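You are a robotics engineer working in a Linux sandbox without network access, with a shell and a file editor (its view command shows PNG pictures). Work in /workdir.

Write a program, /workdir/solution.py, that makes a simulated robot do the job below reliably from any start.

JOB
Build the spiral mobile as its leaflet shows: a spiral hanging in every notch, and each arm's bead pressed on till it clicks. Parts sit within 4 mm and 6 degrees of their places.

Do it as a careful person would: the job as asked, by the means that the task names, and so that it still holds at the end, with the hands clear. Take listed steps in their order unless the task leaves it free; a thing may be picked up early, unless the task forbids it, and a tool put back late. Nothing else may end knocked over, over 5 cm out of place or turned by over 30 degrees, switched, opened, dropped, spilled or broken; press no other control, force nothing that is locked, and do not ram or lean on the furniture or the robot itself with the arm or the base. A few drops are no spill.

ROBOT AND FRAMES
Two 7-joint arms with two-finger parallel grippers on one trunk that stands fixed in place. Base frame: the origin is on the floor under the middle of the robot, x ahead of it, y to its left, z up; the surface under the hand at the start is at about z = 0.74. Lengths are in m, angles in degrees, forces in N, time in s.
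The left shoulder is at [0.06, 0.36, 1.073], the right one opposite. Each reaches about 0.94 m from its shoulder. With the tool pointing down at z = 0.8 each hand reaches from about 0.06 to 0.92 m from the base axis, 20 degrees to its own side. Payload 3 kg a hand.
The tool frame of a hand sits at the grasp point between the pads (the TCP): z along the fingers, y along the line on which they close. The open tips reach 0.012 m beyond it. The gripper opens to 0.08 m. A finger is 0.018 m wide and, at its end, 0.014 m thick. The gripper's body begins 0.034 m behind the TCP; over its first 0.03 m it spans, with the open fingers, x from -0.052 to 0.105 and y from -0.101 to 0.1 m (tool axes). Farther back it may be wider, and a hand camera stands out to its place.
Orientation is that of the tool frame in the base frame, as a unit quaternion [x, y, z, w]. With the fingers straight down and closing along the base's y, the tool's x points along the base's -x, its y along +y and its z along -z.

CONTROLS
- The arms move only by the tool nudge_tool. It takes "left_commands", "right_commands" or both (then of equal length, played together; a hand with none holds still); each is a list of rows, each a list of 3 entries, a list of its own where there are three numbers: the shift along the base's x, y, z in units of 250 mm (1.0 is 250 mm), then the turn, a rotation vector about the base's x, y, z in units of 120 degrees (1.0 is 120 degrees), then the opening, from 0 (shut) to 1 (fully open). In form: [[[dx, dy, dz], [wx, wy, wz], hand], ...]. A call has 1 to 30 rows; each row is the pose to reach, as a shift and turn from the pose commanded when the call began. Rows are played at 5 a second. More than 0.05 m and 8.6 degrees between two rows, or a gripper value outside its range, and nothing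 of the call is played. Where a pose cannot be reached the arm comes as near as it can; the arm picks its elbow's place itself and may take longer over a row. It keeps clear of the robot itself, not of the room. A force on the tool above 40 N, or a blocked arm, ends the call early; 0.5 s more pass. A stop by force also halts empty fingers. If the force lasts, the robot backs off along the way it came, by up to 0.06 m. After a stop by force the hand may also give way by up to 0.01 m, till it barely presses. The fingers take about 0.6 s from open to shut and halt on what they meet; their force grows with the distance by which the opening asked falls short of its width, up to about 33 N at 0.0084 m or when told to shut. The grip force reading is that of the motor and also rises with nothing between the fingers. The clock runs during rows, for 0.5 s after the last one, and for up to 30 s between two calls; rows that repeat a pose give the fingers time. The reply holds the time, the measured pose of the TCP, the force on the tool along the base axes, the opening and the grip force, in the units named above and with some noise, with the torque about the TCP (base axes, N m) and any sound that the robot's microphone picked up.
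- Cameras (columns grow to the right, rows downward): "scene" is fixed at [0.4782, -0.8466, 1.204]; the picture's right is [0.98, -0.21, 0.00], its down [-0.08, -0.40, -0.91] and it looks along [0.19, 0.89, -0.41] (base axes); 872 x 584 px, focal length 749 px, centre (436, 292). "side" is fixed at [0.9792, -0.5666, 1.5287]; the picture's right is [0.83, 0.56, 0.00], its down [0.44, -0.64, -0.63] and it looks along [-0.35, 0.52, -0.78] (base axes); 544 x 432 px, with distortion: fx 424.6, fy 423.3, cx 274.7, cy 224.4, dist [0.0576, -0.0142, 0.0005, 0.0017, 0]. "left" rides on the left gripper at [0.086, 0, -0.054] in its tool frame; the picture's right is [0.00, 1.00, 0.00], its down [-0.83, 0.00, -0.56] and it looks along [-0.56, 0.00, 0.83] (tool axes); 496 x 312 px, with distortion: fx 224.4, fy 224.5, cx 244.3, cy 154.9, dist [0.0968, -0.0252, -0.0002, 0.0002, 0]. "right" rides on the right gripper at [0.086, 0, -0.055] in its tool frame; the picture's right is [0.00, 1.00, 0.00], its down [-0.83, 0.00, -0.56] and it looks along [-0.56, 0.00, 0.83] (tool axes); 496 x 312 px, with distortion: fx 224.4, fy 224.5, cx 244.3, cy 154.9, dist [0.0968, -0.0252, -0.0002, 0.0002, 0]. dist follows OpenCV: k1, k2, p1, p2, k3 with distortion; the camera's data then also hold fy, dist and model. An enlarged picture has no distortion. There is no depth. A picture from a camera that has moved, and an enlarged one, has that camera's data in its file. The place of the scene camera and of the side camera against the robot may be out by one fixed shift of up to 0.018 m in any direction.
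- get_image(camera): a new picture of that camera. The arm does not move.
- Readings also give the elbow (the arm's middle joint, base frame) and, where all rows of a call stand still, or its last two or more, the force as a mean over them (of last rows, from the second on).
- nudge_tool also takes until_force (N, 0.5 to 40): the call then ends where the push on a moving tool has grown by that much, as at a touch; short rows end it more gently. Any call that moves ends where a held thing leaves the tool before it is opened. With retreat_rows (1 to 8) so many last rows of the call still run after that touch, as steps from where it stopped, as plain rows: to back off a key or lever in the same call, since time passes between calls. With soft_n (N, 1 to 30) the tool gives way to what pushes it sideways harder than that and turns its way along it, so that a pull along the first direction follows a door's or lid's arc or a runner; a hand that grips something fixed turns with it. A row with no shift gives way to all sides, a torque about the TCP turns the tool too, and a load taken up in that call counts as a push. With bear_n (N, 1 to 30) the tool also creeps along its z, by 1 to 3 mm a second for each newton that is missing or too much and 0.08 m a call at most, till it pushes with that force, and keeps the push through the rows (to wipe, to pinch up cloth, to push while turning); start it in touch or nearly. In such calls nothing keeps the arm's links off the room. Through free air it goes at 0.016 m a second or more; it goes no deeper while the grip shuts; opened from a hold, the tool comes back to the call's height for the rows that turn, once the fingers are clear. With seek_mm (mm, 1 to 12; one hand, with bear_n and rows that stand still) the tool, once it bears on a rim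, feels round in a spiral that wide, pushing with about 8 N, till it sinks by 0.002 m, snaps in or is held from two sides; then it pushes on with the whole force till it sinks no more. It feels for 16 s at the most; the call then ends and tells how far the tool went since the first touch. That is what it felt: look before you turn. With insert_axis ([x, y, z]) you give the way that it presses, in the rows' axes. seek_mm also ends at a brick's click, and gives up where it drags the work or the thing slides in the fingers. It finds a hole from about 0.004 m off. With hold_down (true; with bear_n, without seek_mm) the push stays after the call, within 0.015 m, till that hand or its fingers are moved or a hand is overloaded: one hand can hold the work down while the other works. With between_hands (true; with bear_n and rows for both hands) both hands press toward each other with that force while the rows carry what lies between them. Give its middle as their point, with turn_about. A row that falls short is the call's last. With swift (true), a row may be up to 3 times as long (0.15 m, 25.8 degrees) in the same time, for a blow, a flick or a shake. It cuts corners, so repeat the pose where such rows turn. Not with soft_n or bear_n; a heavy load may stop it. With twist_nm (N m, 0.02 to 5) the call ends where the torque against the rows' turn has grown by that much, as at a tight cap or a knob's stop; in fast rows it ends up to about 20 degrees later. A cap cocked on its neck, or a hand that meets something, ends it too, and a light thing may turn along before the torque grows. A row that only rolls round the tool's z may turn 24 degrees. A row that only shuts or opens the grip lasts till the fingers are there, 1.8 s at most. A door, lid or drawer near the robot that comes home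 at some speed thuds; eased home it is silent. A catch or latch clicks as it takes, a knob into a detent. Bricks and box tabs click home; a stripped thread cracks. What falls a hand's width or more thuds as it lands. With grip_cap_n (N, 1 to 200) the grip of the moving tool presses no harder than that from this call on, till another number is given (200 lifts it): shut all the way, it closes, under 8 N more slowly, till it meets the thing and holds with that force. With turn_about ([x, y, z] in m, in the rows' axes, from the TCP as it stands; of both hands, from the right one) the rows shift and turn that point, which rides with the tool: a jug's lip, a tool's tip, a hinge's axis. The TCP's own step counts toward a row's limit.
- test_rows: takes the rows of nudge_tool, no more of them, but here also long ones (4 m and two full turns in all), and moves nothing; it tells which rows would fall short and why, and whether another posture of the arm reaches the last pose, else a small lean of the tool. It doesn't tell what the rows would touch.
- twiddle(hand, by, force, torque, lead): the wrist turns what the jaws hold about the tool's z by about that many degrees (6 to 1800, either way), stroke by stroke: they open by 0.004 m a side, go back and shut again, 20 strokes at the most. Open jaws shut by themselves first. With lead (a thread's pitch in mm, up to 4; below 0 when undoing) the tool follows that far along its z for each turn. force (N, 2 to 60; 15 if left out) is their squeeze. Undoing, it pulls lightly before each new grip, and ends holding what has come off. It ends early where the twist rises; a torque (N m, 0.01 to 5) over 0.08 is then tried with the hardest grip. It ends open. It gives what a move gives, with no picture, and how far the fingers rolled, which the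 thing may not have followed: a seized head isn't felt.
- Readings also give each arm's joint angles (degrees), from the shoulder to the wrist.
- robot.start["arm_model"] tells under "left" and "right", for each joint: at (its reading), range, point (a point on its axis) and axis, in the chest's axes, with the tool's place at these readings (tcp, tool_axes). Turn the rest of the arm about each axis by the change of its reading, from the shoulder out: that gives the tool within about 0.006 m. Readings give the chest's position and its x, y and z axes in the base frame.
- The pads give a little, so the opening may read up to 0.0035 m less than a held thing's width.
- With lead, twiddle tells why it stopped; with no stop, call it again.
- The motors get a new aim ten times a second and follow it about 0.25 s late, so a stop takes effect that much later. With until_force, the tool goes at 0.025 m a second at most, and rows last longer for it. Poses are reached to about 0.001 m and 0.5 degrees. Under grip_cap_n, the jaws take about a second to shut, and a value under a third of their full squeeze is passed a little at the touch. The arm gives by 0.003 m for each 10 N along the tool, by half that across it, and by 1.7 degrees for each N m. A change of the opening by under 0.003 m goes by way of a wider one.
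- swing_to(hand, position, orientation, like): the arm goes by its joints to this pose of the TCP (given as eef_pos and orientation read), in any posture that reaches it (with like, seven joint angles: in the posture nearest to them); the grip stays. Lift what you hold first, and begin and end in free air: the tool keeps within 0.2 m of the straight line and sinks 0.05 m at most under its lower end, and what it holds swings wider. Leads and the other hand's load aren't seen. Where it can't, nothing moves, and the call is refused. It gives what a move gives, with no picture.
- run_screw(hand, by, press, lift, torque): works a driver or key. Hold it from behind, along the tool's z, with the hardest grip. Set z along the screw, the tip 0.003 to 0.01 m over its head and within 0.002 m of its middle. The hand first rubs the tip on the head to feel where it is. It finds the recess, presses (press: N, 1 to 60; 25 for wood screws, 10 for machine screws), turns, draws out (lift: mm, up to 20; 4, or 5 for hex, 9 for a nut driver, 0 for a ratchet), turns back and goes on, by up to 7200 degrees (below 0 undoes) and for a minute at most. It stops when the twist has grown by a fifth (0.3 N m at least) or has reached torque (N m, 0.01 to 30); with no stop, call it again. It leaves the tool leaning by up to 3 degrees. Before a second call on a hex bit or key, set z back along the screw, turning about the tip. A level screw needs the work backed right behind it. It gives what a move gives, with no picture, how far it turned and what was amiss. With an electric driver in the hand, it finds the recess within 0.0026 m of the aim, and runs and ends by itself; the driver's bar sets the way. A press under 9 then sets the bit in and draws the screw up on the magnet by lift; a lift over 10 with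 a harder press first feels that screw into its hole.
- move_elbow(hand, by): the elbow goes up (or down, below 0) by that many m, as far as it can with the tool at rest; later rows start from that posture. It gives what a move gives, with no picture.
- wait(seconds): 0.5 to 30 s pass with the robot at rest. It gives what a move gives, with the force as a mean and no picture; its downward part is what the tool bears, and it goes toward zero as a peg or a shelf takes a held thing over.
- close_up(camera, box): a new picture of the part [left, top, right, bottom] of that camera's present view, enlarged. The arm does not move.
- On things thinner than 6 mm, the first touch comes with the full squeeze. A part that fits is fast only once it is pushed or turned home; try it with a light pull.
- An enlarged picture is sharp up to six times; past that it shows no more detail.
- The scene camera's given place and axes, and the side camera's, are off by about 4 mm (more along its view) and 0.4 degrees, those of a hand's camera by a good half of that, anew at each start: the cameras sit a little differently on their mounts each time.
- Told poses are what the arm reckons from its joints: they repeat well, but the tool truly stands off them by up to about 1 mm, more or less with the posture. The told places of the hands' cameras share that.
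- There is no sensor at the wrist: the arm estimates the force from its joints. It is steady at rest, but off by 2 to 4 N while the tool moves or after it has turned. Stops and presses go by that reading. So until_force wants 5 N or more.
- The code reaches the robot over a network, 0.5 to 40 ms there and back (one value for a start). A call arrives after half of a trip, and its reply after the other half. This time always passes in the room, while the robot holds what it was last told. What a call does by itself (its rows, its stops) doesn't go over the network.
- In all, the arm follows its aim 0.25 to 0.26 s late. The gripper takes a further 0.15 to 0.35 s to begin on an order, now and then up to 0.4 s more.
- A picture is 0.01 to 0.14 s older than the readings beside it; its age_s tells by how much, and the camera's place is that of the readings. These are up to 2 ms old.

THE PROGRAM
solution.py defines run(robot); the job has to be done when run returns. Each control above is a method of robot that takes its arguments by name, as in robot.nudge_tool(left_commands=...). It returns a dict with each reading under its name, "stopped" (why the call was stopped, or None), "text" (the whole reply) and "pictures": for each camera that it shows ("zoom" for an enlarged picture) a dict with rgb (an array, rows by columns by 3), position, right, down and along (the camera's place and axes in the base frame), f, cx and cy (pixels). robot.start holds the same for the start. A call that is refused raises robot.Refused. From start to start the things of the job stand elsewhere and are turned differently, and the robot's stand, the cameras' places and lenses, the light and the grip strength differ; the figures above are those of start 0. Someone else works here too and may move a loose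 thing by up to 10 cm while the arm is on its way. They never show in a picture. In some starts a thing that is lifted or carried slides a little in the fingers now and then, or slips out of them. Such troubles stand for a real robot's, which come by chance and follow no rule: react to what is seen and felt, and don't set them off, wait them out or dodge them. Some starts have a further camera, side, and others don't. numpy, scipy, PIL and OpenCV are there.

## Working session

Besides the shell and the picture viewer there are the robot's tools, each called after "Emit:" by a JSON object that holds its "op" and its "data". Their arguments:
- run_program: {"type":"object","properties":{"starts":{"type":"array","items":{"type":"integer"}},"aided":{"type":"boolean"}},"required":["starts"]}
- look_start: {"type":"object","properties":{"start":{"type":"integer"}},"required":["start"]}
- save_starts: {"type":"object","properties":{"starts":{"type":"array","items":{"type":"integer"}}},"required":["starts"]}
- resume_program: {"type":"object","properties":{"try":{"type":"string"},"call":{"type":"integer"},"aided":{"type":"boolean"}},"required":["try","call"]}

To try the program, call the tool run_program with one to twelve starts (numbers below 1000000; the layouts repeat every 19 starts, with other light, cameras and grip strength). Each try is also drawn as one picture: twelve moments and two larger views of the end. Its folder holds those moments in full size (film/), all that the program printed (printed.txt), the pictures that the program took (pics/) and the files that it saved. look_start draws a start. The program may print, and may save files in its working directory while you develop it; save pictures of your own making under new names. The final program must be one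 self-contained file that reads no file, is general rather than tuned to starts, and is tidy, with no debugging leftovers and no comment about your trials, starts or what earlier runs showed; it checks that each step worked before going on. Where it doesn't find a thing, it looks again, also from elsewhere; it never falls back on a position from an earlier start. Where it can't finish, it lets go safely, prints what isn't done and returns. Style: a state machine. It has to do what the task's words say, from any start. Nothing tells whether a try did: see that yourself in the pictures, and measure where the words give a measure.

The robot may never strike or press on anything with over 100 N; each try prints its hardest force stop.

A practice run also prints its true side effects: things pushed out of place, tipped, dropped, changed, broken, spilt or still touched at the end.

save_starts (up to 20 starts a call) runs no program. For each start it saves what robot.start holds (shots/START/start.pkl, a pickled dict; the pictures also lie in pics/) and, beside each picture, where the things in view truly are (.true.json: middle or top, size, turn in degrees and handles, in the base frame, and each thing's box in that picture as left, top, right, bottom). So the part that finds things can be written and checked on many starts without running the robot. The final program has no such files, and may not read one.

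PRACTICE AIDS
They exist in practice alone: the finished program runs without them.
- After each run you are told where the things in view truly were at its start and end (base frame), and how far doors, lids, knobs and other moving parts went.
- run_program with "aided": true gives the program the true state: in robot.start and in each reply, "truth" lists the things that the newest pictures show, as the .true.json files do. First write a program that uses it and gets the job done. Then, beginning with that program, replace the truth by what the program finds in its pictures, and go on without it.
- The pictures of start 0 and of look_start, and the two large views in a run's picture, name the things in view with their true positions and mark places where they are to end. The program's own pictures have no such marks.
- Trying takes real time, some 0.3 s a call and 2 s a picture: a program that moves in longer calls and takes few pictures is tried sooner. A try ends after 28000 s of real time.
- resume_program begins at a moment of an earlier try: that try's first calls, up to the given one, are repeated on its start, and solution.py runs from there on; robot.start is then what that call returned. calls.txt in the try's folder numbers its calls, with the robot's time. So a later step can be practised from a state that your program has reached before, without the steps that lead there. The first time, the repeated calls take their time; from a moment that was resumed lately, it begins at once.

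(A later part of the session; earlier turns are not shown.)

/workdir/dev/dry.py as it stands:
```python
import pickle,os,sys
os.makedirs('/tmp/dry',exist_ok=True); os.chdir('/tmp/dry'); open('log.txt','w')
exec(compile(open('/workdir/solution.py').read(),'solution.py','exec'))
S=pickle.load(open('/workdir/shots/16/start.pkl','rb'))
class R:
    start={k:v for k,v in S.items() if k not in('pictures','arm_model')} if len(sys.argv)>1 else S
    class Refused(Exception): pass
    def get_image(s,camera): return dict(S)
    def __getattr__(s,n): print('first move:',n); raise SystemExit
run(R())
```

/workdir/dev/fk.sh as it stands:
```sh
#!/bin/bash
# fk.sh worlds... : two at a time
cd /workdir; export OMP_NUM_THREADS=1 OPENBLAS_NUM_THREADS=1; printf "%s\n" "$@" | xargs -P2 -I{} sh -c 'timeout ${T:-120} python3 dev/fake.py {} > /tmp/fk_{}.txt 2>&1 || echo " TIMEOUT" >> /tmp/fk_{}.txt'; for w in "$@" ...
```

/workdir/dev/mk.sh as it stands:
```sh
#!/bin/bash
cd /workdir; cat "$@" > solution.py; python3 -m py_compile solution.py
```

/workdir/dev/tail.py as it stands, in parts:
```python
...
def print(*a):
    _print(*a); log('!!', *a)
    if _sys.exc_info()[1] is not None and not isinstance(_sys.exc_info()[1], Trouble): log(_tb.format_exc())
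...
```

```bash
cd /workdir && time T=200 C=170 dev/fk.sh 0 1 2 3 5 9 11 12 14 15 18 4:1 8:2 13:3
```

```text
== 0 OK   P=[ 0.74 -0.1 ] t=1254 carry=562 cpu=29 bead=[4.89 1.66 1.21 0.09 0.  ] turns=13 relays=yeb,yes,pub drops=
== 1 OK   P=[ 0.69 -0.13] t=1244 carry=562 cpu=24 bead=[4.68 1.46 1.19 0.   0.12] turns=13 relays=blb,yeb drops=
== 2 OK   P=[ 0.72 -0.04] t=1274 carry=583 cpu=39 bead=[4.57 1.61 1.2  0.   0.  ] turns=13 relays=grb,blb,ors,yeb drops=
== 3 OK   P=[ 0.67 -0.05] t=1201 carry=554 cpu=30 bead=[5.13 2.   1.27 0.   0.  ] turns=13 relays=pub,grb drops=
   ! skim False [0.78 0.2  0.8 ]->[0.59 0.17 0.78] cpu 0 0 travel<travel<park<grip_hub
== 5 OK   P=[ 0.65 -0.02] t=1159 carry=516 cpu=20 bead=[4.68 1.89 1.25 0.   0.  ] turns=12 relays=grb,pub drops=
== 9 OK   P=[ 0.65 -0.07] t=1238 carry=575 cpu=37 bead=[5.4  1.72 1.24 0.   0.  ] turns=12 relays=blb,pub,pop,pus,grb drops=
== 11 OK   P=[ 0.67 -0.01] t=1227 carry=556 cpu=25 bead=[4.8 1.7 1.2 0.  0. ] turns=15 relays=grb,yeb drops=
== 12 OK   P=[0.7 0. ] t=1169 carry=575 cpu=33 bead=[4.58 1.61 1.23 0.   0.  ] turns=12 relays= drops=
== 14 OK   P=[0.62 0.02] t=1228 carry=581 cpu=29 bead=[4.51 1.87 1.2  0.   0.07] turns=14 relays=blb drops=
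== 15 OK   P=[0.67 0.03] t=1199 carry=567 cpu=23 bead=[4.86 1.9  1.24 0.   0.  ] turns=13 relays=grb drops=
== 18 OK   P=[0.68 0.03] t=1245 carry=587 cpu=34 bead=[5.01 1.79 1.22 0.   0.  ] turns=13 relays=yeb,blb,grb drops=
== 4:1 OK   P=[0.67 0.  ] t=1796 carry=737 cpu=64 bead=[5.47 2.08 1.25 0.14 0.  ] turns=13 relays=yeb,STS,ors,STS,ors,STS,STS,ors,ors,ors,pus,blb,blb drops=ara@[ 0.78 -0.
== 8:2 OK   P=[0.65 0.04] t=1714 carry=726 cpu=93 bead=[6.16 2.72 1.47 0.65 0.25] turns=14 relays=yeb,ors,grb,blb,pub,ors,ors,STS,ors,STS,yes,yes drops=ors@[0.59 0.08]a0 
== 13:3 OK   P=[0.7 0. ] t=1417 carry=610 cpu=54 bead=[5.12 2.13 1.31 0.33 0.23] turns=13 relays=blb,grb,pub,grb,ors,grs,grb drops=grb@[ 0.55 -0.05]a158 pus@[0.7  0.39]a0
real	4m38.758s
user	8m58.973s
sys	0m0.673s
```

```bash
cd /workdir && dev/mk.sh src/*.py && python3 dev/dry.py && python3 dev/lint.py | tail -2; rm -rf dev/src_051; cp -r src dev/src_051
```

```text
first move: swing_to
undefined []
3020 lines; >120: 0  >110: 147
```

Emit:
{"op": "run_program", "data": {"starts": [117,118,119,120,121,122,123,124,125,126,127,128]}}

```text
start 117: the program ran to its end; ended at 2564 s after 1725 calls; force stops 0; side effects: none; picture: runs/051_start117/film.png
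truly, at the start (base frame, m): mobile foot middle [0.632, 0.024, 0.755], turned 100.0 degrees; mobile post middle [0.651, -0.119, 0.749], turned -111.0 degrees; mobile hub middle [0.495, -0.155, 0.762], turned 123.0 degrees; mobile arm middle [0.685, -0.224, 0.76], turned -76.0 degrees; mobile spiral middle [0.498, 0.151, 0.754], turned -82.0 degrees; mobile spiral middle [0.711, 0.299, 0.754], turned -86.0 degrees; mobile arm middle [0.693, -0.259, 0.76], turned -76.0 degrees; mobile spiral middle [0.689, 0.234, 0.754], turned -83.0 degrees; mobile spiral middle [0.493, 0.24, 0.754], turned -98.0 degrees; mobile arm middle [0.702, -0.294, 0.76], turned -76.0 degrees; mobile spiral middle [0.506, 0.315, 0.754], turned -88.0 degrees; mobile spiral middle [0.689, 0.154, 0.754], turned -89.0 degrees; mobile arm middle [0.711, -0.329, 0.76], turned -76.0 degrees; mobile spiral middle [0.745, 0.376, 0.754], turned -74.0 degrees; mobile spiral middle [0.542, 0.405, 0.754], turned -66.0 degrees; end bead middle [0.776, -0.087, 0.749], turned -46.0 degrees
truly, at the end (base frame, m): mobile foot middle [0.668, -0.045, 0.755], turned 88.0 degrees; mobile post middle [0.668, -0.045, 0.835], turned -91.0 degrees; mobile hub middle [0.668, -0.045, 0.926], turned 90.0 degrees; mobile arm middle [0.667, -0.113, 0.931], turned -1.0 degrees; mobile spiral middle [0.667, -0.102, 0.866], turned -1.0 degrees; mobile spiral middle [0.667, -0.143, 0.864], turned -1.0 degrees; mobile arm middle [0.599, -0.047, 0.931], turned -88.0 degrees; mobile spiral middle [0.611, -0.046, 0.866], turned -89.0 degrees; mobile spiral middle [0.767, -0.044, 0.864], turned 91.0 degrees; mobile arm middle [0.667, 0.024, 0.931], turned -180.0 degrees; mobile spiral middle [0.667, 0.013, 0.866], turned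 -179.0 degrees; mobile spiral middle [0.666, 0.054, 0.864], turned -178.0 degrees; mobile arm middle [0.737, -0.044, 0.931], turned 90.0 degrees; mobile spiral middle [0.725, -0.044, 0.866], turned 90.0 degrees; mobile spiral middle [0.569, -0.048, 0.864], turned -88.0 degrees; end bead middle [0.667, -0.173, 0.928], turned 177.0 degrees
Trouble with the outer spirals: the green spiral slipped out of the left hand.
Trouble with the outer spirals: the yellow spiral slipped out of the left hand.
Trouble with the beads: the blue bead slipped out of the left hand.
Trouble with the beads: the blue bead slipped out of the left hand.
Trouble with the beads: the blue bead slipped out of the left hand.
The mobile is built.

start 118: the program ran to its end; ended at 1639 s after 1154 calls; force stops 0; side effects: none; picture: runs/051_start118/film.png
truly, at the start (base frame, m): mobile foot middle [0.695, 0.061, 0.755], turned 68.0 degrees; mobile post middle [0.69, -0.093, 0.749], turned -95.0 degrees; mobile hub middle [0.615, -0.16, 0.762], turned 73.0 degrees; mobile arm middle [0.744, -0.179, 0.76], turned -98.0 degrees; mobile spiral middle [0.562, 0.222, 0.754], turned -90.0 degrees; mobile spiral middle [0.772, 0.353, 0.754], turned -91.0 degrees; mobile arm middle [0.739, -0.215, 0.76], turned -98.0 degrees; mobile spiral middle [0.745, 0.278, 0.754], turned -89.0 degrees; mobile spiral middle [0.569, 0.284, 0.754], turned -84.0 degrees; mobile arm middle [0.734, -0.25, 0.76], turned -98.0 degrees; mobile spiral middle [0.58, 0.348, 0.754], turned -92.0 degrees; mobile spiral middle [0.739, 0.217, 0.754], turned -91.0 degrees; mobile arm middle [0.728, -0.286, 0.76], turned -98.0 degrees; mobile spiral middle [0.791, 0.428, 0.754], turned -86.0 degrees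; mobile spiral middle [0.568, 0.443, 0.754], turned -113.0 degrees; end bead middle [0.543, 0.108, 0.749], turned -26.0 degrees
truly, at the end (base frame, m): mobile foot middle [0.67, 0.001, 0.755], turned 89.0 degrees; mobile post middle [0.67, 0.001, 0.835], turned 0.0 degrees; mobile hub middle [0.67, 0.001, 0.926], turned -180.0 degrees; mobile arm middle [0.669, -0.067, 0.931], turned -1.0 degrees; mobile spiral middle [0.67, -0.055, 0.866], turned -2.0 degrees; mobile spiral middle [0.669, -0.097, 0.864], turned -1.0 degrees; mobile arm middle [0.601, 0.001, 0.931], turned -91.0 degrees; mobile spiral middle [0.613, 0.001, 0.866], turned -91.0 degrees; mobile spiral middle [0.77, 0.002, 0.864], turned 91.0 degrees; mobile arm middle [0.669, 0.07, 0.931], turned 180.0 degrees; mobile spiral middle [0.669, 0.059, 0.866], turned 179.0 degrees; mobile spiral middle [0.669, 0.1, 0.864], turned -179.0 degrees; mobile arm middle [0.739, 0.002, 0.931], turned 90.0 degrees; mobile spiral middle [0.728, 0.002, 0.866], turned 91.0 degrees; mobile spiral middle [0.571, 0.001, 0.864], turned -91.0 degrees; end bead middle [0.669, -0.127, 0.928], turned 0.0 degrees
Trouble with the beads: the blue bead can't be taken as it lies.
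The mobile is built.

start 119: the program ran to its end; ended at 1604 s after 1128 calls; force stops 0; side effects: none; picture: runs/051_start119/film.png
truly, at the start (base frame, m): mobile foot middle [0.687, 0.073, 0.755], turned 177.0 degrees; mobile post middle [0.587, -0.067, 0.749], turned -97.0 degrees; mobile hub middle [0.863, -0.276, 0.762], turned -102.0 degrees; mobile arm middle [0.573, -0.17, 0.76], turned -58.0 degrees; mobile spiral middle [0.534, 0.213, 0.754], turned -83.0 degrees; mobile spiral middle [0.692, 0.348, 0.754], turned -90.0 degrees; mobile arm middle [0.592, -0.201, 0.76], turned -58.0 degrees; mobile spiral middle [0.701, 0.296, 0.754], turned -91.0 degrees; mobile spiral middle [0.508, 0.289, 0.754], turned -85.0 degrees; mobile arm middle [0.611, -0.231, 0.76], turned -58.0 degrees; mobile spiral middle [0.503, 0.358, 0.754], turned -91.0 degrees; mobile spiral middle [0.699, 0.22, 0.754], turned -90.0 degrees; mobile arm middle [0.63, -0.262, 0.76], turned -58.0 degrees; mobile spiral middle [0.745, 0.429, 0.754], turned -74.0 degrees; mobile spiral middle [0.509, 0.432, 0.754], turned -90.0 degrees; end bead middle [0.559, 0.061, 0.749], turned -104.0 degrees
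truly, at the end (base frame, m): mobile foot middle [0.649, -0.007, 0.755], turned -178.0 degrees; mobile post middle [0.649, -0.007, 0.835], turned -180.0 degrees; mobile hub middle [0.649, -0.007, 0.926], turned -90.0 degrees; mobile arm middle [0.648, -0.075, 0.931], turned -2.0 degrees; mobile spiral middle [0.648, -0.064, 0.866], turned -2.0 degrees; mobile spiral middle [0.648, -0.104, 0.864], turned -2.0 degrees; mobile arm middle [0.581, -0.006, 0.931], turned -91.0 degrees; mobile spiral middle [0.707, -0.006, 0.866], turned 90.0 degrees; mobile spiral middle [0.749, -0.006, 0.864], turned 89.0 degrees; mobile arm middle [0.648, 0.062, 0.931], turned -179.0 degrees; mobile spiral middle [0.592, -0.006, 0.866], turned -92.0 degrees; mobile spiral middle [0.647, 0.092, 0.864], turned -178.0 degrees; mobile arm middle [0.718, -0.006, 0.931], turned 90.0 degrees; mobile spiral middle [0.648, 0.051, 0.866], turned -180.0 degrees; mobile spiral middle [0.551, -0.006, 0.864], turned -91.0 degrees; end bead middle [0.647, -0.135, 0.928], turned -2.0 degrees
The mobile is built.

start 120: the program ran to its end; ended at 1674 s after 1163 calls; force stops 0; side effects: none; picture: runs/051_start120/film.png
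truly, at the start (base frame, m): mobile foot middle [0.605, 0.137, 0.755], turned -98.0 degrees; mobile post middle [0.694, -0.008, 0.749], turned -71.0 degrees; mobile hub middle [0.477, -0.208, 0.762], turned -112.0 degrees; mobile arm middle [0.658, -0.114, 0.76], turned -95.0 degrees; mobile spiral middle [0.495, 0.258, 0.754], turned -89.0 degrees; mobile spiral middle [0.737, 0.4, 0.754], turned -98.0 degrees; mobile arm middle [0.654, -0.15, 0.76], turned -95.0 degrees; mobile spiral middle [0.699, 0.336, 0.754], turned -90.0 degrees; mobile spiral middle [0.512, 0.329, 0.754], turned -85.0 degrees; mobile arm middle [0.651, -0.185, 0.76], turned -95.0 degrees; mobile spiral middle [0.56, 0.394, 0.754], turned -89.0 degrees; mobile spiral middle [0.716, 0.283, 0.754], turned -89.0 degrees; mobile arm middle [0.648, -0.221, 0.76], turned -95.0 degrees; mobile spiral middle [0.732, 0.51, 0.754], turned -99.0 degrees; mobile spiral middle [0.548, 0.469, 0.754], turned -74.0 degrees; end bead middle [0.744, 0.135, 0.749], turned -168.0 degrees
truly, at the end (base frame, m): mobile foot middle [0.636, 0.075, 0.755], turned -91.0 degrees; mobile post middle [0.636, 0.075, 0.835], turned -180.0 degrees; mobile hub middle [0.636, 0.075, 0.926], turned -89.0 degrees; mobile arm middle [0.636, 0.006, 0.931], turned -1.0 degrees; mobile spiral middle [0.636, 0.017, 0.866], turned -1.0 degrees; mobile spiral middle [0.636, -0.024, 0.864], turned 0.0 degrees; mobile arm middle [0.567, 0.074, 0.931], turned -91.0 degrees; mobile spiral middle [0.577, 0.074, 0.866], turned -91.0 degrees; mobile spiral middle [0.736, 0.076, 0.864], turned 91.0 degrees; mobile arm middle [0.634, 0.143, 0.931], turned -179.0 degrees; mobile spiral middle [0.634, 0.133, 0.866], turned -179.0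 degrees; mobile spiral middle [0.633, 0.173, 0.864], turned -178.0 degrees; mobile arm middle [0.705, 0.076, 0.931], turned 90.0 degrees; mobile spiral middle [0.693, 0.076, 0.866], turned 90.0 degrees; mobile spiral middle [0.538, 0.074, 0.864], turned -90.0 degrees; end bead middle [0.636, -0.054, 0.928], turned 2.0 degrees
Trouble with the outer spirals: the fingers missed the blue spiral.
The mobile is built.

start 121: the program ran to its end; ended at 1576 s after 1098 calls; force stops 0; side effects: none; picture: runs/051_start121/film.png
truly, at the start (base frame, m): mobile foot middle [0.728, 0.04, 0.755], turned 90.0 degrees; mobile post middle [0.668, -0.059, 0.749], turned -92.0 degrees; mobile hub middle [0.459, -0.192, 0.762], turned 30.0 degrees; mobile arm middle [0.77, -0.126, 0.76], turned -65.0 degrees; mobile spiral middle [0.497, 0.159, 0.754], turned -92.0 degrees; mobile spiral middle [0.707, 0.353, 0.754], turned -93.0 degrees; mobile arm middle [0.785, -0.158, 0.76], turned -65.0 degrees; mobile spiral middle [0.724, 0.29, 0.754], turned -92.0 degrees; mobile spiral middle [0.503, 0.263, 0.754], turned -112.0 degrees; mobile arm middle [0.8, -0.191, 0.76], turned -65.0 degrees; mobile spiral middle [0.511, 0.352, 0.754], turned -96.0 degrees; mobile spiral middle [0.697, 0.167, 0.754], turned -98.0 degrees; mobile arm middle [0.816, -0.224, 0.76], turned -65.0 degrees; mobile spiral middle [0.709, 0.461, 0.754], turned -83.0 degrees; mobile spiral middle [0.525, 0.455, 0.754], turned -80.0 degrees; end bead middle [0.513, 0.005, 0.749], turned -144.0 degrees
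truly, at the end (base frame, m): mobile foot middle [0.612, -0.01, 0.755], turned 89.0 degrees; mobile post middle [0.612, -0.01, 0.835], turned 91.0 degrees; mobile hub middle [0.612, -0.01, 0.926], turned 1.0 degrees; mobile arm middle [0.612, -0.079, 0.931], turned -2.0 degrees; mobile spiral middle [0.612, -0.068, 0.866], turned -2.0 degrees; mobile spiral middle [0.611, -0.11, 0.864], turned 0.0 degrees; mobile arm middle [0.543, -0.011, 0.931], turned -90.0 degrees; mobile spiral middle [0.553, -0.011, 0.866], turned -89.0 degrees; mobile spiral middle [0.712, -0.01, 0.864], turned 90.0 degrees; mobile arm middle [0.611, 0.059, 0.931], turned -180.0 degrees; mobile spiral middle [0.611, 0.048, 0.866], turned -179.0 degrees; mobile spiral middle [0.611, 0.088, 0.864], turned -180.0 degrees; mobile arm middle [0.681, -0.01, 0.931], turned 89.0 degrees; mobile spiral middle [0.671, -0.01, 0.866], turned 89.0 degrees; mobile spiral middle [0.512, -0.011, 0.864], turned -89.0 degrees; end bead middle [0.611, -0.139, 0.928], turned 179.0 degrees
The mobile is built.

start 122: the program ran to its end; ended at 2014 s after 1360 calls; force stops 0; side effects: none; picture: runs/051_start122/film.png
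truly, at the start (base frame, m): mobile foot middle [0.768, 0.089, 0.755], turned 90.0 degrees; mobile post middle [0.687, -0.032, 0.749], turned -96.0 degrees; mobile hub middle [0.57, -0.216, 0.762], turned 108.0 degrees; mobile arm middle [0.715, -0.119, 0.76], turned -93.0 degrees; mobile spiral middle [0.577, 0.119, 0.754], turned -84.0 degrees; mobile spiral middle [0.851, 0.347, 0.754], turned -87.0 degrees; mobile arm middle [0.714, -0.155, 0.76], turned -93.0 degrees; mobile spiral middle [0.777, 0.276, 0.754], turned -88.0 degrees; mobile spiral middle [0.596, 0.292, 0.754], turned -91.0 degrees; mobile arm middle [0.712, -0.191, 0.76], turned -93.0 degrees; mobile spiral middle [0.57, 0.348, 0.754], turned -88.0 degrees; mobile spiral middle [0.736, 0.201, 0.754], turned -92.0 degrees; mobile arm middle [0.711, -0.227, 0.76], turned -93.0 degrees; mobile spiral middle [0.792, 0.441, 0.754], turned -98.0 degrees; mobile spiral middle [0.557, 0.406, 0.754], turned -88.0 degrees; end bead middle [0.604, -0.136, 0.749], turned -42.0 degrees
truly, at the end (base frame, m): mobile foot middle [0.662, 0.04, 0.755], turned 92.0 degrees; mobile post middle [0.662, 0.04, 0.835], turned 91.0 degrees; mobile hub middle [0.662, 0.04, 0.926], turned 90.0 degrees; mobile arm middle [0.661, -0.029, 0.931], turned -1.0 degrees; mobile spiral middle [0.661, -0.017, 0.866], turned -2.0 degrees; mobile spiral middle [0.661, -0.059, 0.864], turned -1.0 degrees; mobile arm middle [0.593, 0.041, 0.931], turned -92.0 degrees; mobile spiral middle [0.605, 0.041, 0.866], turned -91.0 degrees; mobile spiral middle [0.762, 0.043, 0.864], turned 92.0 degrees; mobile arm middle [0.663, 0.109, 0.931], turned 178.0 degrees; mobile spiral middle [0.663, 0.098, 0.866], turned 178.0 degrees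; mobile spiral middle [0.664, 0.138, 0.864], turned 180.0 degrees; mobile arm middle [0.731, 0.042, 0.931], turned 91.0 degrees; mobile spiral middle [0.72, 0.042, 0.866], turned 92.0 degrees; mobile spiral middle [0.563, 0.041, 0.864], turned -92.0 degrees; end bead middle [0.66, -0.089, 0.928], turned 178.0 degrees
Trouble with making room for the mobile: the fingers missed the blue bead.
Trouble with the inner spirals: the orange spiral slipped out of the left hand.
Trouble with the inner spirals: the orange spiral slipped out of the left hand.
Trouble with the outer spirals: the blue spiral didn't sit right in the fingers.
Trouble with the outer spirals: the yellow spiral can't be taken as it lies.
The mobile is built.

start 123: the program ran to its end; ended at 1821 s after 1227 calls; force stops 0; side effects: none; picture: runs/051_start123/film.png
truly, at the start (base frame, m): mobile foot middle [0.673, -0.001, 0.755], turned -78.0 degrees; mobile post middle [0.657, -0.198, 0.749], turned -90.0 degrees; mobile hub middle [0.504, -0.305, 0.762], turned 156.0 degrees; mobile arm middle [0.662, -0.242, 0.76], turned -86.0 degrees; mobile spiral middle [0.533, 0.125, 0.754], turned -85.0 degrees; mobile spiral middle [0.691, 0.249, 0.754], turned -94.0 degrees; mobile arm middle [0.665, -0.278, 0.76], turned -86.0 degrees; mobile spiral middle [0.703, 0.18, 0.754], turned -86.0 degrees; mobile spiral middle [0.518, 0.195, 0.754], turned -89.0 degrees; mobile arm middle [0.667, -0.314, 0.76], turned -86.0 degrees; mobile spiral middle [0.494, 0.255, 0.754], turned -86.0 degrees; mobile spiral middle [0.699, 0.12, 0.754], turned -90.0 degrees; mobile arm middle [0.669, -0.35, 0.76], turned -86.0 degrees; mobile spiral middle [0.687, 0.335, 0.754], turned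 -95.0 degrees; mobile spiral middle [0.511, 0.356, 0.754], turned -117.0 degrees; end bead middle [0.478, -0.399, 0.749], turned -167.0 degrees
truly, at the end (base frame, m): mobile foot middle [0.648, -0.067, 0.755], turned -91.0 degrees; mobile post middle [0.648, -0.067, 0.835], turned 180.0 degrees; mobile hub middle [0.649, -0.067, 0.926], turned -179.0 degrees; mobile arm middle [0.648, -0.135, 0.931], turned -1.0 degrees; mobile spiral middle [0.648, -0.124, 0.866], turned -1.0 degrees; mobile spiral middle [0.648, -0.165, 0.864], turned 0.0 degrees; mobile arm middle [0.58, -0.066, 0.931], turned -91.0 degrees; mobile spiral middle [0.591, -0.066, 0.866], turned -92.0 degrees; mobile spiral middle [0.748, -0.066, 0.864], turned 89.0 degrees; mobile arm middle [0.648, 0.002, 0.931], turned 180.0 degrees; mobile spiral middle [0.648, -0.01, 0.866], turned 180.0 degrees; mobile spiral middle [0.648, 0.032, 0.864], turned -180.0 degrees; mobile arm middle [0.717, -0.066, 0.931], turned 89.0 degrees; mobile spiral middle [0.707, -0.066, 0.866], turned 90.0 degrees; mobile spiral middle [0.551, -0.066, 0.864], turned -91.0 degrees; end bead middle [0.648, -0.195, 0.928], turned -179.0 degrees
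Trouble with making room for the mobile: the fingers missed the blue bead.
Trouble with the arms in the hub: the arm didn't sit right in the fingers.
Trouble with the arms in the hub: the arm didn't sit right in the fingers.
Trouble with the arms in the hub: the arm didn't sit right in the fingers.
The mobile is built.

start 124: the program ran to its end; ended at 1542 s after 1054 calls; force stops 0; side effects: none; picture: runs/051_start124/film.png
truly, at the start (base frame, m): mobile foot middle [0.794, -0.049, 0.755], turned 84.0 degrees; mobile post middle [0.779, -0.169, 0.749], turned -78.0 degrees; mobile hub middle [0.658, -0.322, 0.762], turned 20.0 degrees; mobile arm middle [0.809, -0.25, 0.76], turned -105.0 degrees; mobile spiral middle [0.612, 0.126, 0.754], turned -97.0 degrees; mobile spiral middle [0.814, 0.247, 0.754], turned -85.0 degrees; mobile arm middle [0.8, -0.285, 0.76], turned -105.0 degrees; mobile spiral middle [0.799, 0.186, 0.754], turned -90.0 degrees; mobile spiral middle [0.605, 0.201, 0.754], turned -91.0 degrees; mobile arm middle [0.791, -0.32, 0.76], turned -105.0 degrees; mobile spiral middle [0.644, 0.263, 0.754], turned -88.0 degrees; mobile spiral middle [0.807, 0.132, 0.754], turned -88.0 degrees; mobile arm middle [0.782, -0.355, 0.76], turned -105.0 degrees; mobile spiral middle [0.824, 0.336, 0.754], turned -102.0 degrees; mobile spiral middle [0.646, 0.359, 0.754], turned -70.0 degrees; end bead middle [0.68, -0.249, 0.749], turned 130.0 degrees
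truly, at the end (base frame, m): mobile foot middle [0.731, -0.059, 0.755], turned 89.0 degrees; mobile post middle [0.731, -0.059, 0.835], turned 90.0 degrees; mobile hub middle [0.731, -0.059, 0.926], turned 1.0 degrees; mobile arm middle [0.731, -0.128, 0.931], turned -1.0 degrees; mobile spiral middle [0.731, -0.118, 0.866], turned 0.0 degrees; mobile spiral middle [0.731, -0.158, 0.864], turned 0.0 degrees; mobile arm middle [0.662, -0.061, 0.931], turned -90.0 degrees; mobile spiral middle [0.673, -0.061, 0.866], turned -90.0 degrees; mobile spiral middle [0.83, -0.056, 0.864], turned 92.0 degrees; mobile arm middle [0.73, 0.009, 0.931], turned -180.0 degrees; mobile spiral middle [0.73, -0.002, 0.866], turned -179.0 degrees; mobile spiral middle [0.729, 0.039, 0.864], turned -179.0 degrees; mobile arm middle [0.8, -0.057, 0.931], turned 92.0 degrees; mobile spiral middle [0.788, -0.057, 0.866], turned 92.0 degrees; mobile spiral middle [0.632, -0.061, 0.864], turned -90.0 degrees; end bead middle [0.731, -0.188, 0.928], turned 178.0 degrees
The mobile is built.

start 125: the program ran to its end; ended at 2220 s after 1510 calls; force stops 0; side effects: none; picture: runs/051_start125/film.png
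truly, at the start (base frame, m): mobile foot middle [0.702, 0.074, 0.755], turned -3.0 degrees; mobile post middle [0.629, -0.091, 0.749], turned -96.0 degrees; mobile hub middle [0.486, -0.158, 0.762], turned 171.0 degrees; mobile arm middle [0.66, -0.177, 0.76], turned -61.0 degrees; mobile spiral middle [0.531, 0.146, 0.754], turned -86.0 degrees; mobile spiral middle [0.702, 0.356, 0.754], turned -90.0 degrees; mobile arm middle [0.678, -0.208, 0.76], turned -61.0 degrees; mobile spiral middle [0.706, 0.281, 0.754], turned -95.0 degrees; mobile spiral middle [0.508, 0.222, 0.754], turned -93.0 degrees; mobile arm middle [0.696, -0.24, 0.76], turned -61.0 degrees; mobile spiral middle [0.511, 0.306, 0.754], turned -71.0 degrees; mobile spiral middle [0.673, 0.213, 0.754], turned -92.0 degrees; mobile arm middle [0.713, -0.271, 0.76], turned -61.0 degrees; mobile spiral middle [0.777, 0.412, 0.754], turned -87.0 degrees; mobile spiral middle [0.58, 0.455, 0.754], turned -91.0 degrees; end bead middle [0.554, 0.09, 0.749], turned -153.0 degrees
truly, at the end (base frame, m): mobile foot middle [0.667, -0.006, 0.755], turned -1.0 degrees; mobile post middle [0.667, -0.006, 0.835], turned -179.0 degrees; mobile hub middle [0.667, -0.006, 0.926], turned -179.0 degrees; mobile arm middle [0.668, -0.075, 0.931], turned 0.0 degrees; mobile spiral middle [0.668, -0.065, 0.866], turned 1.0 degrees; mobile spiral middle [0.668, -0.105, 0.864], turned 1.0 degrees; mobile arm middle [0.598, -0.007, 0.931], turned -90.0 degrees; mobile spiral middle [0.609, -0.007, 0.866], turned -90.0 degrees; mobile spiral middle [0.767, -0.005, 0.864], turned 91.0 degrees; mobile arm middle [0.666, 0.062, 0.931], turned -180.0 degrees; mobile spiral middle [0.666, 0.052, 0.866], turned -179.0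 degrees; mobile spiral middle [0.666, 0.093, 0.864], turned -179.0 degrees; mobile arm middle [0.736, -0.006, 0.931], turned 90.0 degrees; mobile spiral middle [0.725, -0.006, 0.866], turned 90.0 degrees; mobile spiral middle [0.568, -0.007, 0.864], turned -90.0 degrees; end bead middle [0.669, -0.135, 0.928], turned 1.0 degrees
Trouble with the outer spirals: the yellow spiral slipped out of the left hand.
Trouble with the beads: the yellow bead slipped out of the left hand.
Trouble with the beads: the yellow bead slipped out of the left hand.
The mobile is built.

start 126: the program ran to its end; ended at 2266 s after 1507 calls; force stops 1, the hardest at 40 N; side effects: none; picture: runs/051_start126/film.png
truly, at the start (base frame, m): mobile foot middle [0.631, 0.058, 0.755], turned 103.0 degrees; mobile post middle [0.685, -0.078, 0.749], turned -91.0 degrees; mobile hub middle [0.604, -0.187, 0.762], turned -71.0 degrees; mobile arm middle [0.778, -0.173, 0.76], turned -126.0 degrees; mobile spiral middle [0.583, 0.196, 0.754], turned -90.0 degrees; mobile spiral middle [0.758, 0.352, 0.754], turned -92.0 degrees; mobile arm middle [0.757, -0.202, 0.76], turned -126.0 degrees; mobile spiral middle [0.751, 0.284, 0.754], turned -92.0 degrees; mobile spiral middle [0.568, 0.283, 0.754], turned -79.0 degrees; mobile arm middle [0.736, -0.231, 0.76], turned -126.0 degrees; mobile spiral middle [0.567, 0.363, 0.754], turned -93.0 degrees; mobile spiral middle [0.757, 0.198, 0.754], turned -96.0 degrees; mobile arm middle [0.715, -0.26, 0.76], turned -126.0 degrees; mobile spiral middle [0.815, 0.422, 0.754], turned -84.0 degrees; mobile spiral middle [0.601, 0.462, 0.754], turned -95.0 degrees; end bead middle [0.518, 0.083, 0.749], turned -107.0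 degrees
truly, at the end (base frame, m): mobile foot middle [0.656, 0.004, 0.755], turned 88.0 degrees; mobile post middle [0.656, 0.004, 0.835], turned 180.0 degrees; mobile hub middle [0.656, 0.005, 0.926], turned -90.0 degrees; mobile arm middle [0.656, -0.064, 0.931], turned 0.0 degrees; mobile spiral middle [0.715, 0.005, 0.866], turned 91.0 degrees; mobile spiral middle [0.657, -0.094, 0.864], turned 0.0 degrees; mobile arm middle [0.587, 0.006, 0.931], turned -93.0 degrees; mobile spiral middle [0.656, -0.054, 0.866], turned -179.0 degrees; mobile spiral middle [0.756, 0.006, 0.864], turned 90.0 degrees; mobile arm middle [0.655, 0.073, 0.931], turned -179.0 degrees; mobile spiral middle [0.598, 0.006, 0.866], turned -93.0 degrees; mobile spiral middle [0.654, 0.102, 0.864], turned -179.0 degrees; mobile arm middle [0.725, 0.006, 0.931], turned 91.0 degrees; mobile spiral middle [0.655, 0.063, 0.866], turned -180.0 degrees; mobile spiral middle [0.557, 0.007, 0.864], turned -92.0 degrees; end bead middle [0.657, -0.124, 0.928], turned -3.0 degrees
Trouble with the hub on the post: the hub slipped out of the right hand.
Trouble with the inner spirals: the orange spiral slipped out of the left hand.
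Trouble with the inner spirals: the orange spiral slipped out of the left hand.
Trouble with the inner spirals: the orange spiral didn't sit right in the fingers.
Trouble with the inner spirals: the fingers missed the orange spiral.
Trouble with the inner spirals: the left hand was stopped on its way.
Trouble with the outer spirals: the green spiral slipped out of the left hand.
Trouble with the beads: the green bead slipped out of the left hand.
The mobile is built.

start 127: the program ran to its end; ended at 1769 s after 1195 calls; force stops 0; side effects: none; picture: runs/051_start127/film.png
truly, at the start (base frame, m): mobile foot middle [0.795, 0.074, 0.755], turned -39.0 degrees; mobile post middle [0.8, -0.081, 0.749], turned -90.0 degrees; mobile hub middle [0.599, -0.248, 0.762], turned 71.0 degrees; mobile arm middle [0.755, -0.153, 0.76], turned -65.0 degrees; mobile spiral middle [0.597, 0.207, 0.754], turned -93.0 degrees; mobile spiral middle [0.903, 0.354, 0.754], turned -80.0 degrees; mobile arm middle [0.771, -0.185, 0.76], turned -65.0 degrees; mobile spiral middle [0.799, 0.286, 0.754], turned -90.0 degrees; mobile spiral middle [0.609, 0.295, 0.754], turned -87.0 degrees; mobile arm middle [0.786, -0.218, 0.76], turned -65.0 degrees; mobile spiral middle [0.6, 0.364, 0.754], turned -89.0 degrees; mobile spiral middle [0.791, 0.209, 0.754], turned -90.0 degrees; mobile arm middle [0.801, -0.25, 0.76], turned -65.0 degrees; mobile spiral middle [0.871, 0.448, 0.754], turned -91.0 degrees; mobile spiral middle [0.684, 0.465, 0.754], turned -75.0 degrees; end bead middle [0.568, -0.048, 0.749], turned -54.0 degrees
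truly, at the end (base frame, m): mobile foot middle [0.701, 0.004, 0.755], turned -2.0 degrees; mobile post middle [0.701, 0.004, 0.835], turned 180.0 degrees; mobile hub middle [0.701, 0.004, 0.926], turned -179.0 degrees; mobile arm middle [0.701, -0.064, 0.931], turned -1.0 degrees; mobile spiral middle [0.701, -0.053, 0.866], turned 1.0 degrees; mobile spiral middle [0.701, -0.093, 0.864], turned 1.0 degrees; mobile arm middle [0.632, 0.004, 0.931], turned -90.0 degrees; mobile spiral middle [0.643, 0.004, 0.866], turned -91.0 degrees; mobile spiral middle [0.8, 0.005, 0.864], turned 91.0 degrees; mobile arm middle [0.699, 0.073, 0.931], turned -179.0 degrees; mobile spiral middle [0.699, 0.061, 0.866], turned -178.0 degrees; mobile spiral middle [0.698, 0.103, 0.864], turned -178.0 degrees; mobile arm middle [0.769, 0.005, 0.931], turned 90.0 degrees; mobile spiral middle [0.758, 0.005, 0.866], turned 90.0 degrees; mobile spiral middle [0.603, 0.003, 0.864], turned -90.0 degrees; end bead middle [0.701, -0.124, 0.928], turned -2.0 degrees
Trouble with making room for the mobile: the fingers missed the green bead.
The mobile is built.

start 128: the program ran to its end; ended at 2313 s after 1594 calls; force stops 0; side effects: none; picture: runs/051_start128/film.png
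truly, at the start (base frame, m): mobile foot middle [0.583, 0.03, 0.755], turned -94.0 degrees; mobile post middle [0.702, -0.089, 0.749], turned -95.0 degrees; mobile hub middle [0.491, -0.112, 0.762], turned -141.0 degrees; mobile arm middle [0.681, -0.142, 0.76], turned -82.0 degrees; mobile spiral middle [0.517, 0.183, 0.754], turned -100.0 degrees; mobile spiral middle [0.714, 0.346, 0.754], turned -93.0 degrees; mobile arm middle [0.686, -0.178, 0.76], turned -82.0 degrees; mobile spiral middle [0.692, 0.285, 0.754], turned -85.0 degrees; mobile spiral middle [0.493, 0.29, 0.754], turned -96.0 degrees; mobile arm middle [0.691, -0.213, 0.76], turned -82.0 degrees; mobile spiral middle [0.499, 0.359, 0.754], turned -97.0 degrees; mobile spiral middle [0.688, 0.209, 0.754], turned -84.0 degrees; mobile arm middle [0.696, -0.249, 0.76], turned -82.0 degrees; mobile spiral middle [0.735, 0.457, 0.754], turned -114.0 degrees; mobile spiral middle [0.54, 0.469, 0.754], turned -94.0 degrees; end bead middle [0.455, 0.052, 0.749], turned -111.0 degrees
truly, at the end (base frame, m): mobile foot middle [0.619, 0.022, 0.755], turned -89.0 degrees; mobile post middle [0.619, 0.022, 0.835], turned 180.0 degrees; mobile hub middle [0.619, 0.022, 0.926], turned 180.0 degrees; mobile arm middle [0.618, -0.047, 0.931], turned -2.0 degrees; mobile spiral middle [0.678, 0.021, 0.866], turned 90.0 degrees; mobile spiral middle [0.618, -0.077, 0.864], turned -3.0 degrees; mobile arm middle [0.551, 0.022, 0.931], turned -91.0 degrees; mobile spiral middle [0.618, -0.037, 0.866], turned -1.0 degrees; mobile spiral middle [0.719, 0.021, 0.864], turned 90.0 degrees; mobile arm middle [0.62, 0.091, 0.931], turned 179.0 degrees; mobile spiral middle [0.562, 0.022, 0.866], turned -91.0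 degrees; mobile spiral middle [0.62, 0.119, 0.864], turned 179.0 degrees; mobile arm middle [0.688, 0.021, 0.931], turned 89.0 degrees; mobile spiral middle [0.62, 0.08, 0.866], turned 178.0 degrees; mobile spiral middle [0.522, 0.022, 0.864], turned -91.0 degrees; end bead middle [0.617, -0.107, 0.928], turned -180.0 degrees
Trouble with the inner spirals: the orange spiral slipped out of the left hand.
Trouble with the outer spirals: the yellow spiral slipped out of the left hand.
Trouble with the beads: the yellow bead slipped out of the left hand.
Trouble with the beads: the yellow bead slipped out of the left hand.
Trouble with the beads: the yellow bead slipped out of the left hand.
The mobile is built.
```

```bash
cd /workdir; ls -d runs/051*; ls runs/051_start117; md5sum solution.py; wc -l solution.py; ls -la solution.py; python3 -m py_compile solution.py && echo ok
```

```text
runs/051_start117
runs/051_start118
runs/051_start119
runs/051_start120
runs/051_start121
runs/051_start122
runs/051_start123
runs/051_start124
runs/051_start125
runs/051_start126
runs/051_start127
runs/051_start128
calls.txt
film
film.png
pics
printed.txt
solution.py
571490f5d9e48147fd9bab13ba860ea0  solution.py
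3019 solution.py
-rw-r--r-- 1 agent agent 153465 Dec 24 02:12 solution.py
ok
```

View /workdir/runs/051_start117/film.png

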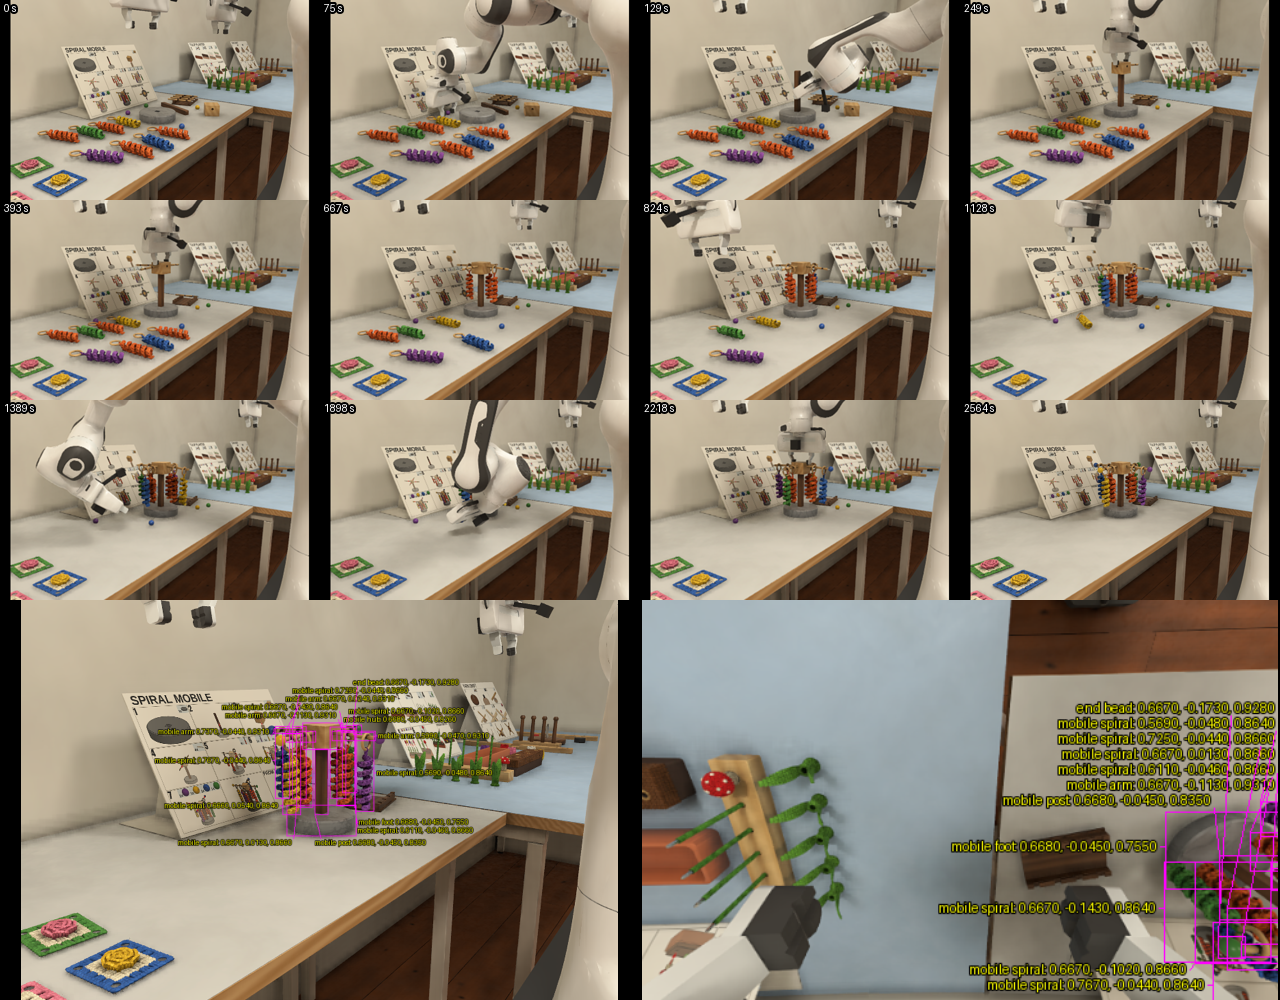

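```bash
cd /workdir; for s in $(seq 117 128); do cmp solution.py runs/051_start$s/solution.py && echo "$s same: $(tail -n 1 runs/051_start$s/printed.txt)"; done; ls runs/051_start117/film; ls runs/051_start117/pics | tail -n 12; python3 -c "
from PIL import Image
import glob
for f in sorted(glob.glob('runs/051_start117/film/*'))[-4:]:
    try: print(f, Image.open(f).size)
    except Exception as e: print(f, e)
"
```

```text
117 same: The mobile is built.
118 same: The mobile is built.
119 same: The mobile is built.
120 same: The mobile is built.
121 same: The mobile is built.
122 same: The mobile is built.
123 same: The mobile is built.
124 same: The mobile is built.
125 same: The mobile is built.
126 same: The mobile is built.
127 same: The mobile is built.
128 same: The mobile is built.
00_0s.png
01_75s.png
02_129s.png
03_249s.png
04_393s.png
05_667s.png
06_824s.png
07_1128s.png
08_1389s.png
09_1898s.png
10_2218s.png
11_2564s.png
984_zoom.json
984_zoom.png
987_zoom.json
987_zoom.png
988_zoom.json
988_zoom.png
991_zoom.json
991_zoom.png
995_zoom.json
995_zoom.png
999_zoom.json
999_zoom.png
runs/051_start117/film/08_1389s.png (640, 400)
runs/051_start117/film/09_1898s.png (640, 400)
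runs/051_start117/film/10_2218s.png (640, 400)
runs/051_start117/film/11_2564s.png (640, 400)
```

```bash
cd /workdir; python3 - <<'E'
from PIL import Image, ImageDraw
import glob
ims=[]
for s in range(117,129):
    f=sorted(glob.glob(f'runs/051_start{s}/film/11_*'))[-1]
    im=Image.open(f).convert('RGB')
    ImageDraw.Draw(im).text((5,20),str(s),fill=(255,0,0))
    ims.append(im)
W=Image.new('RGB',(640*3,400*4))
for i,im in enumerate(ims): W.paste(im,((i%3)*640,(i//3)*400))
W.save('dev/ends_051.png')
E
```

```text
(no output)
```

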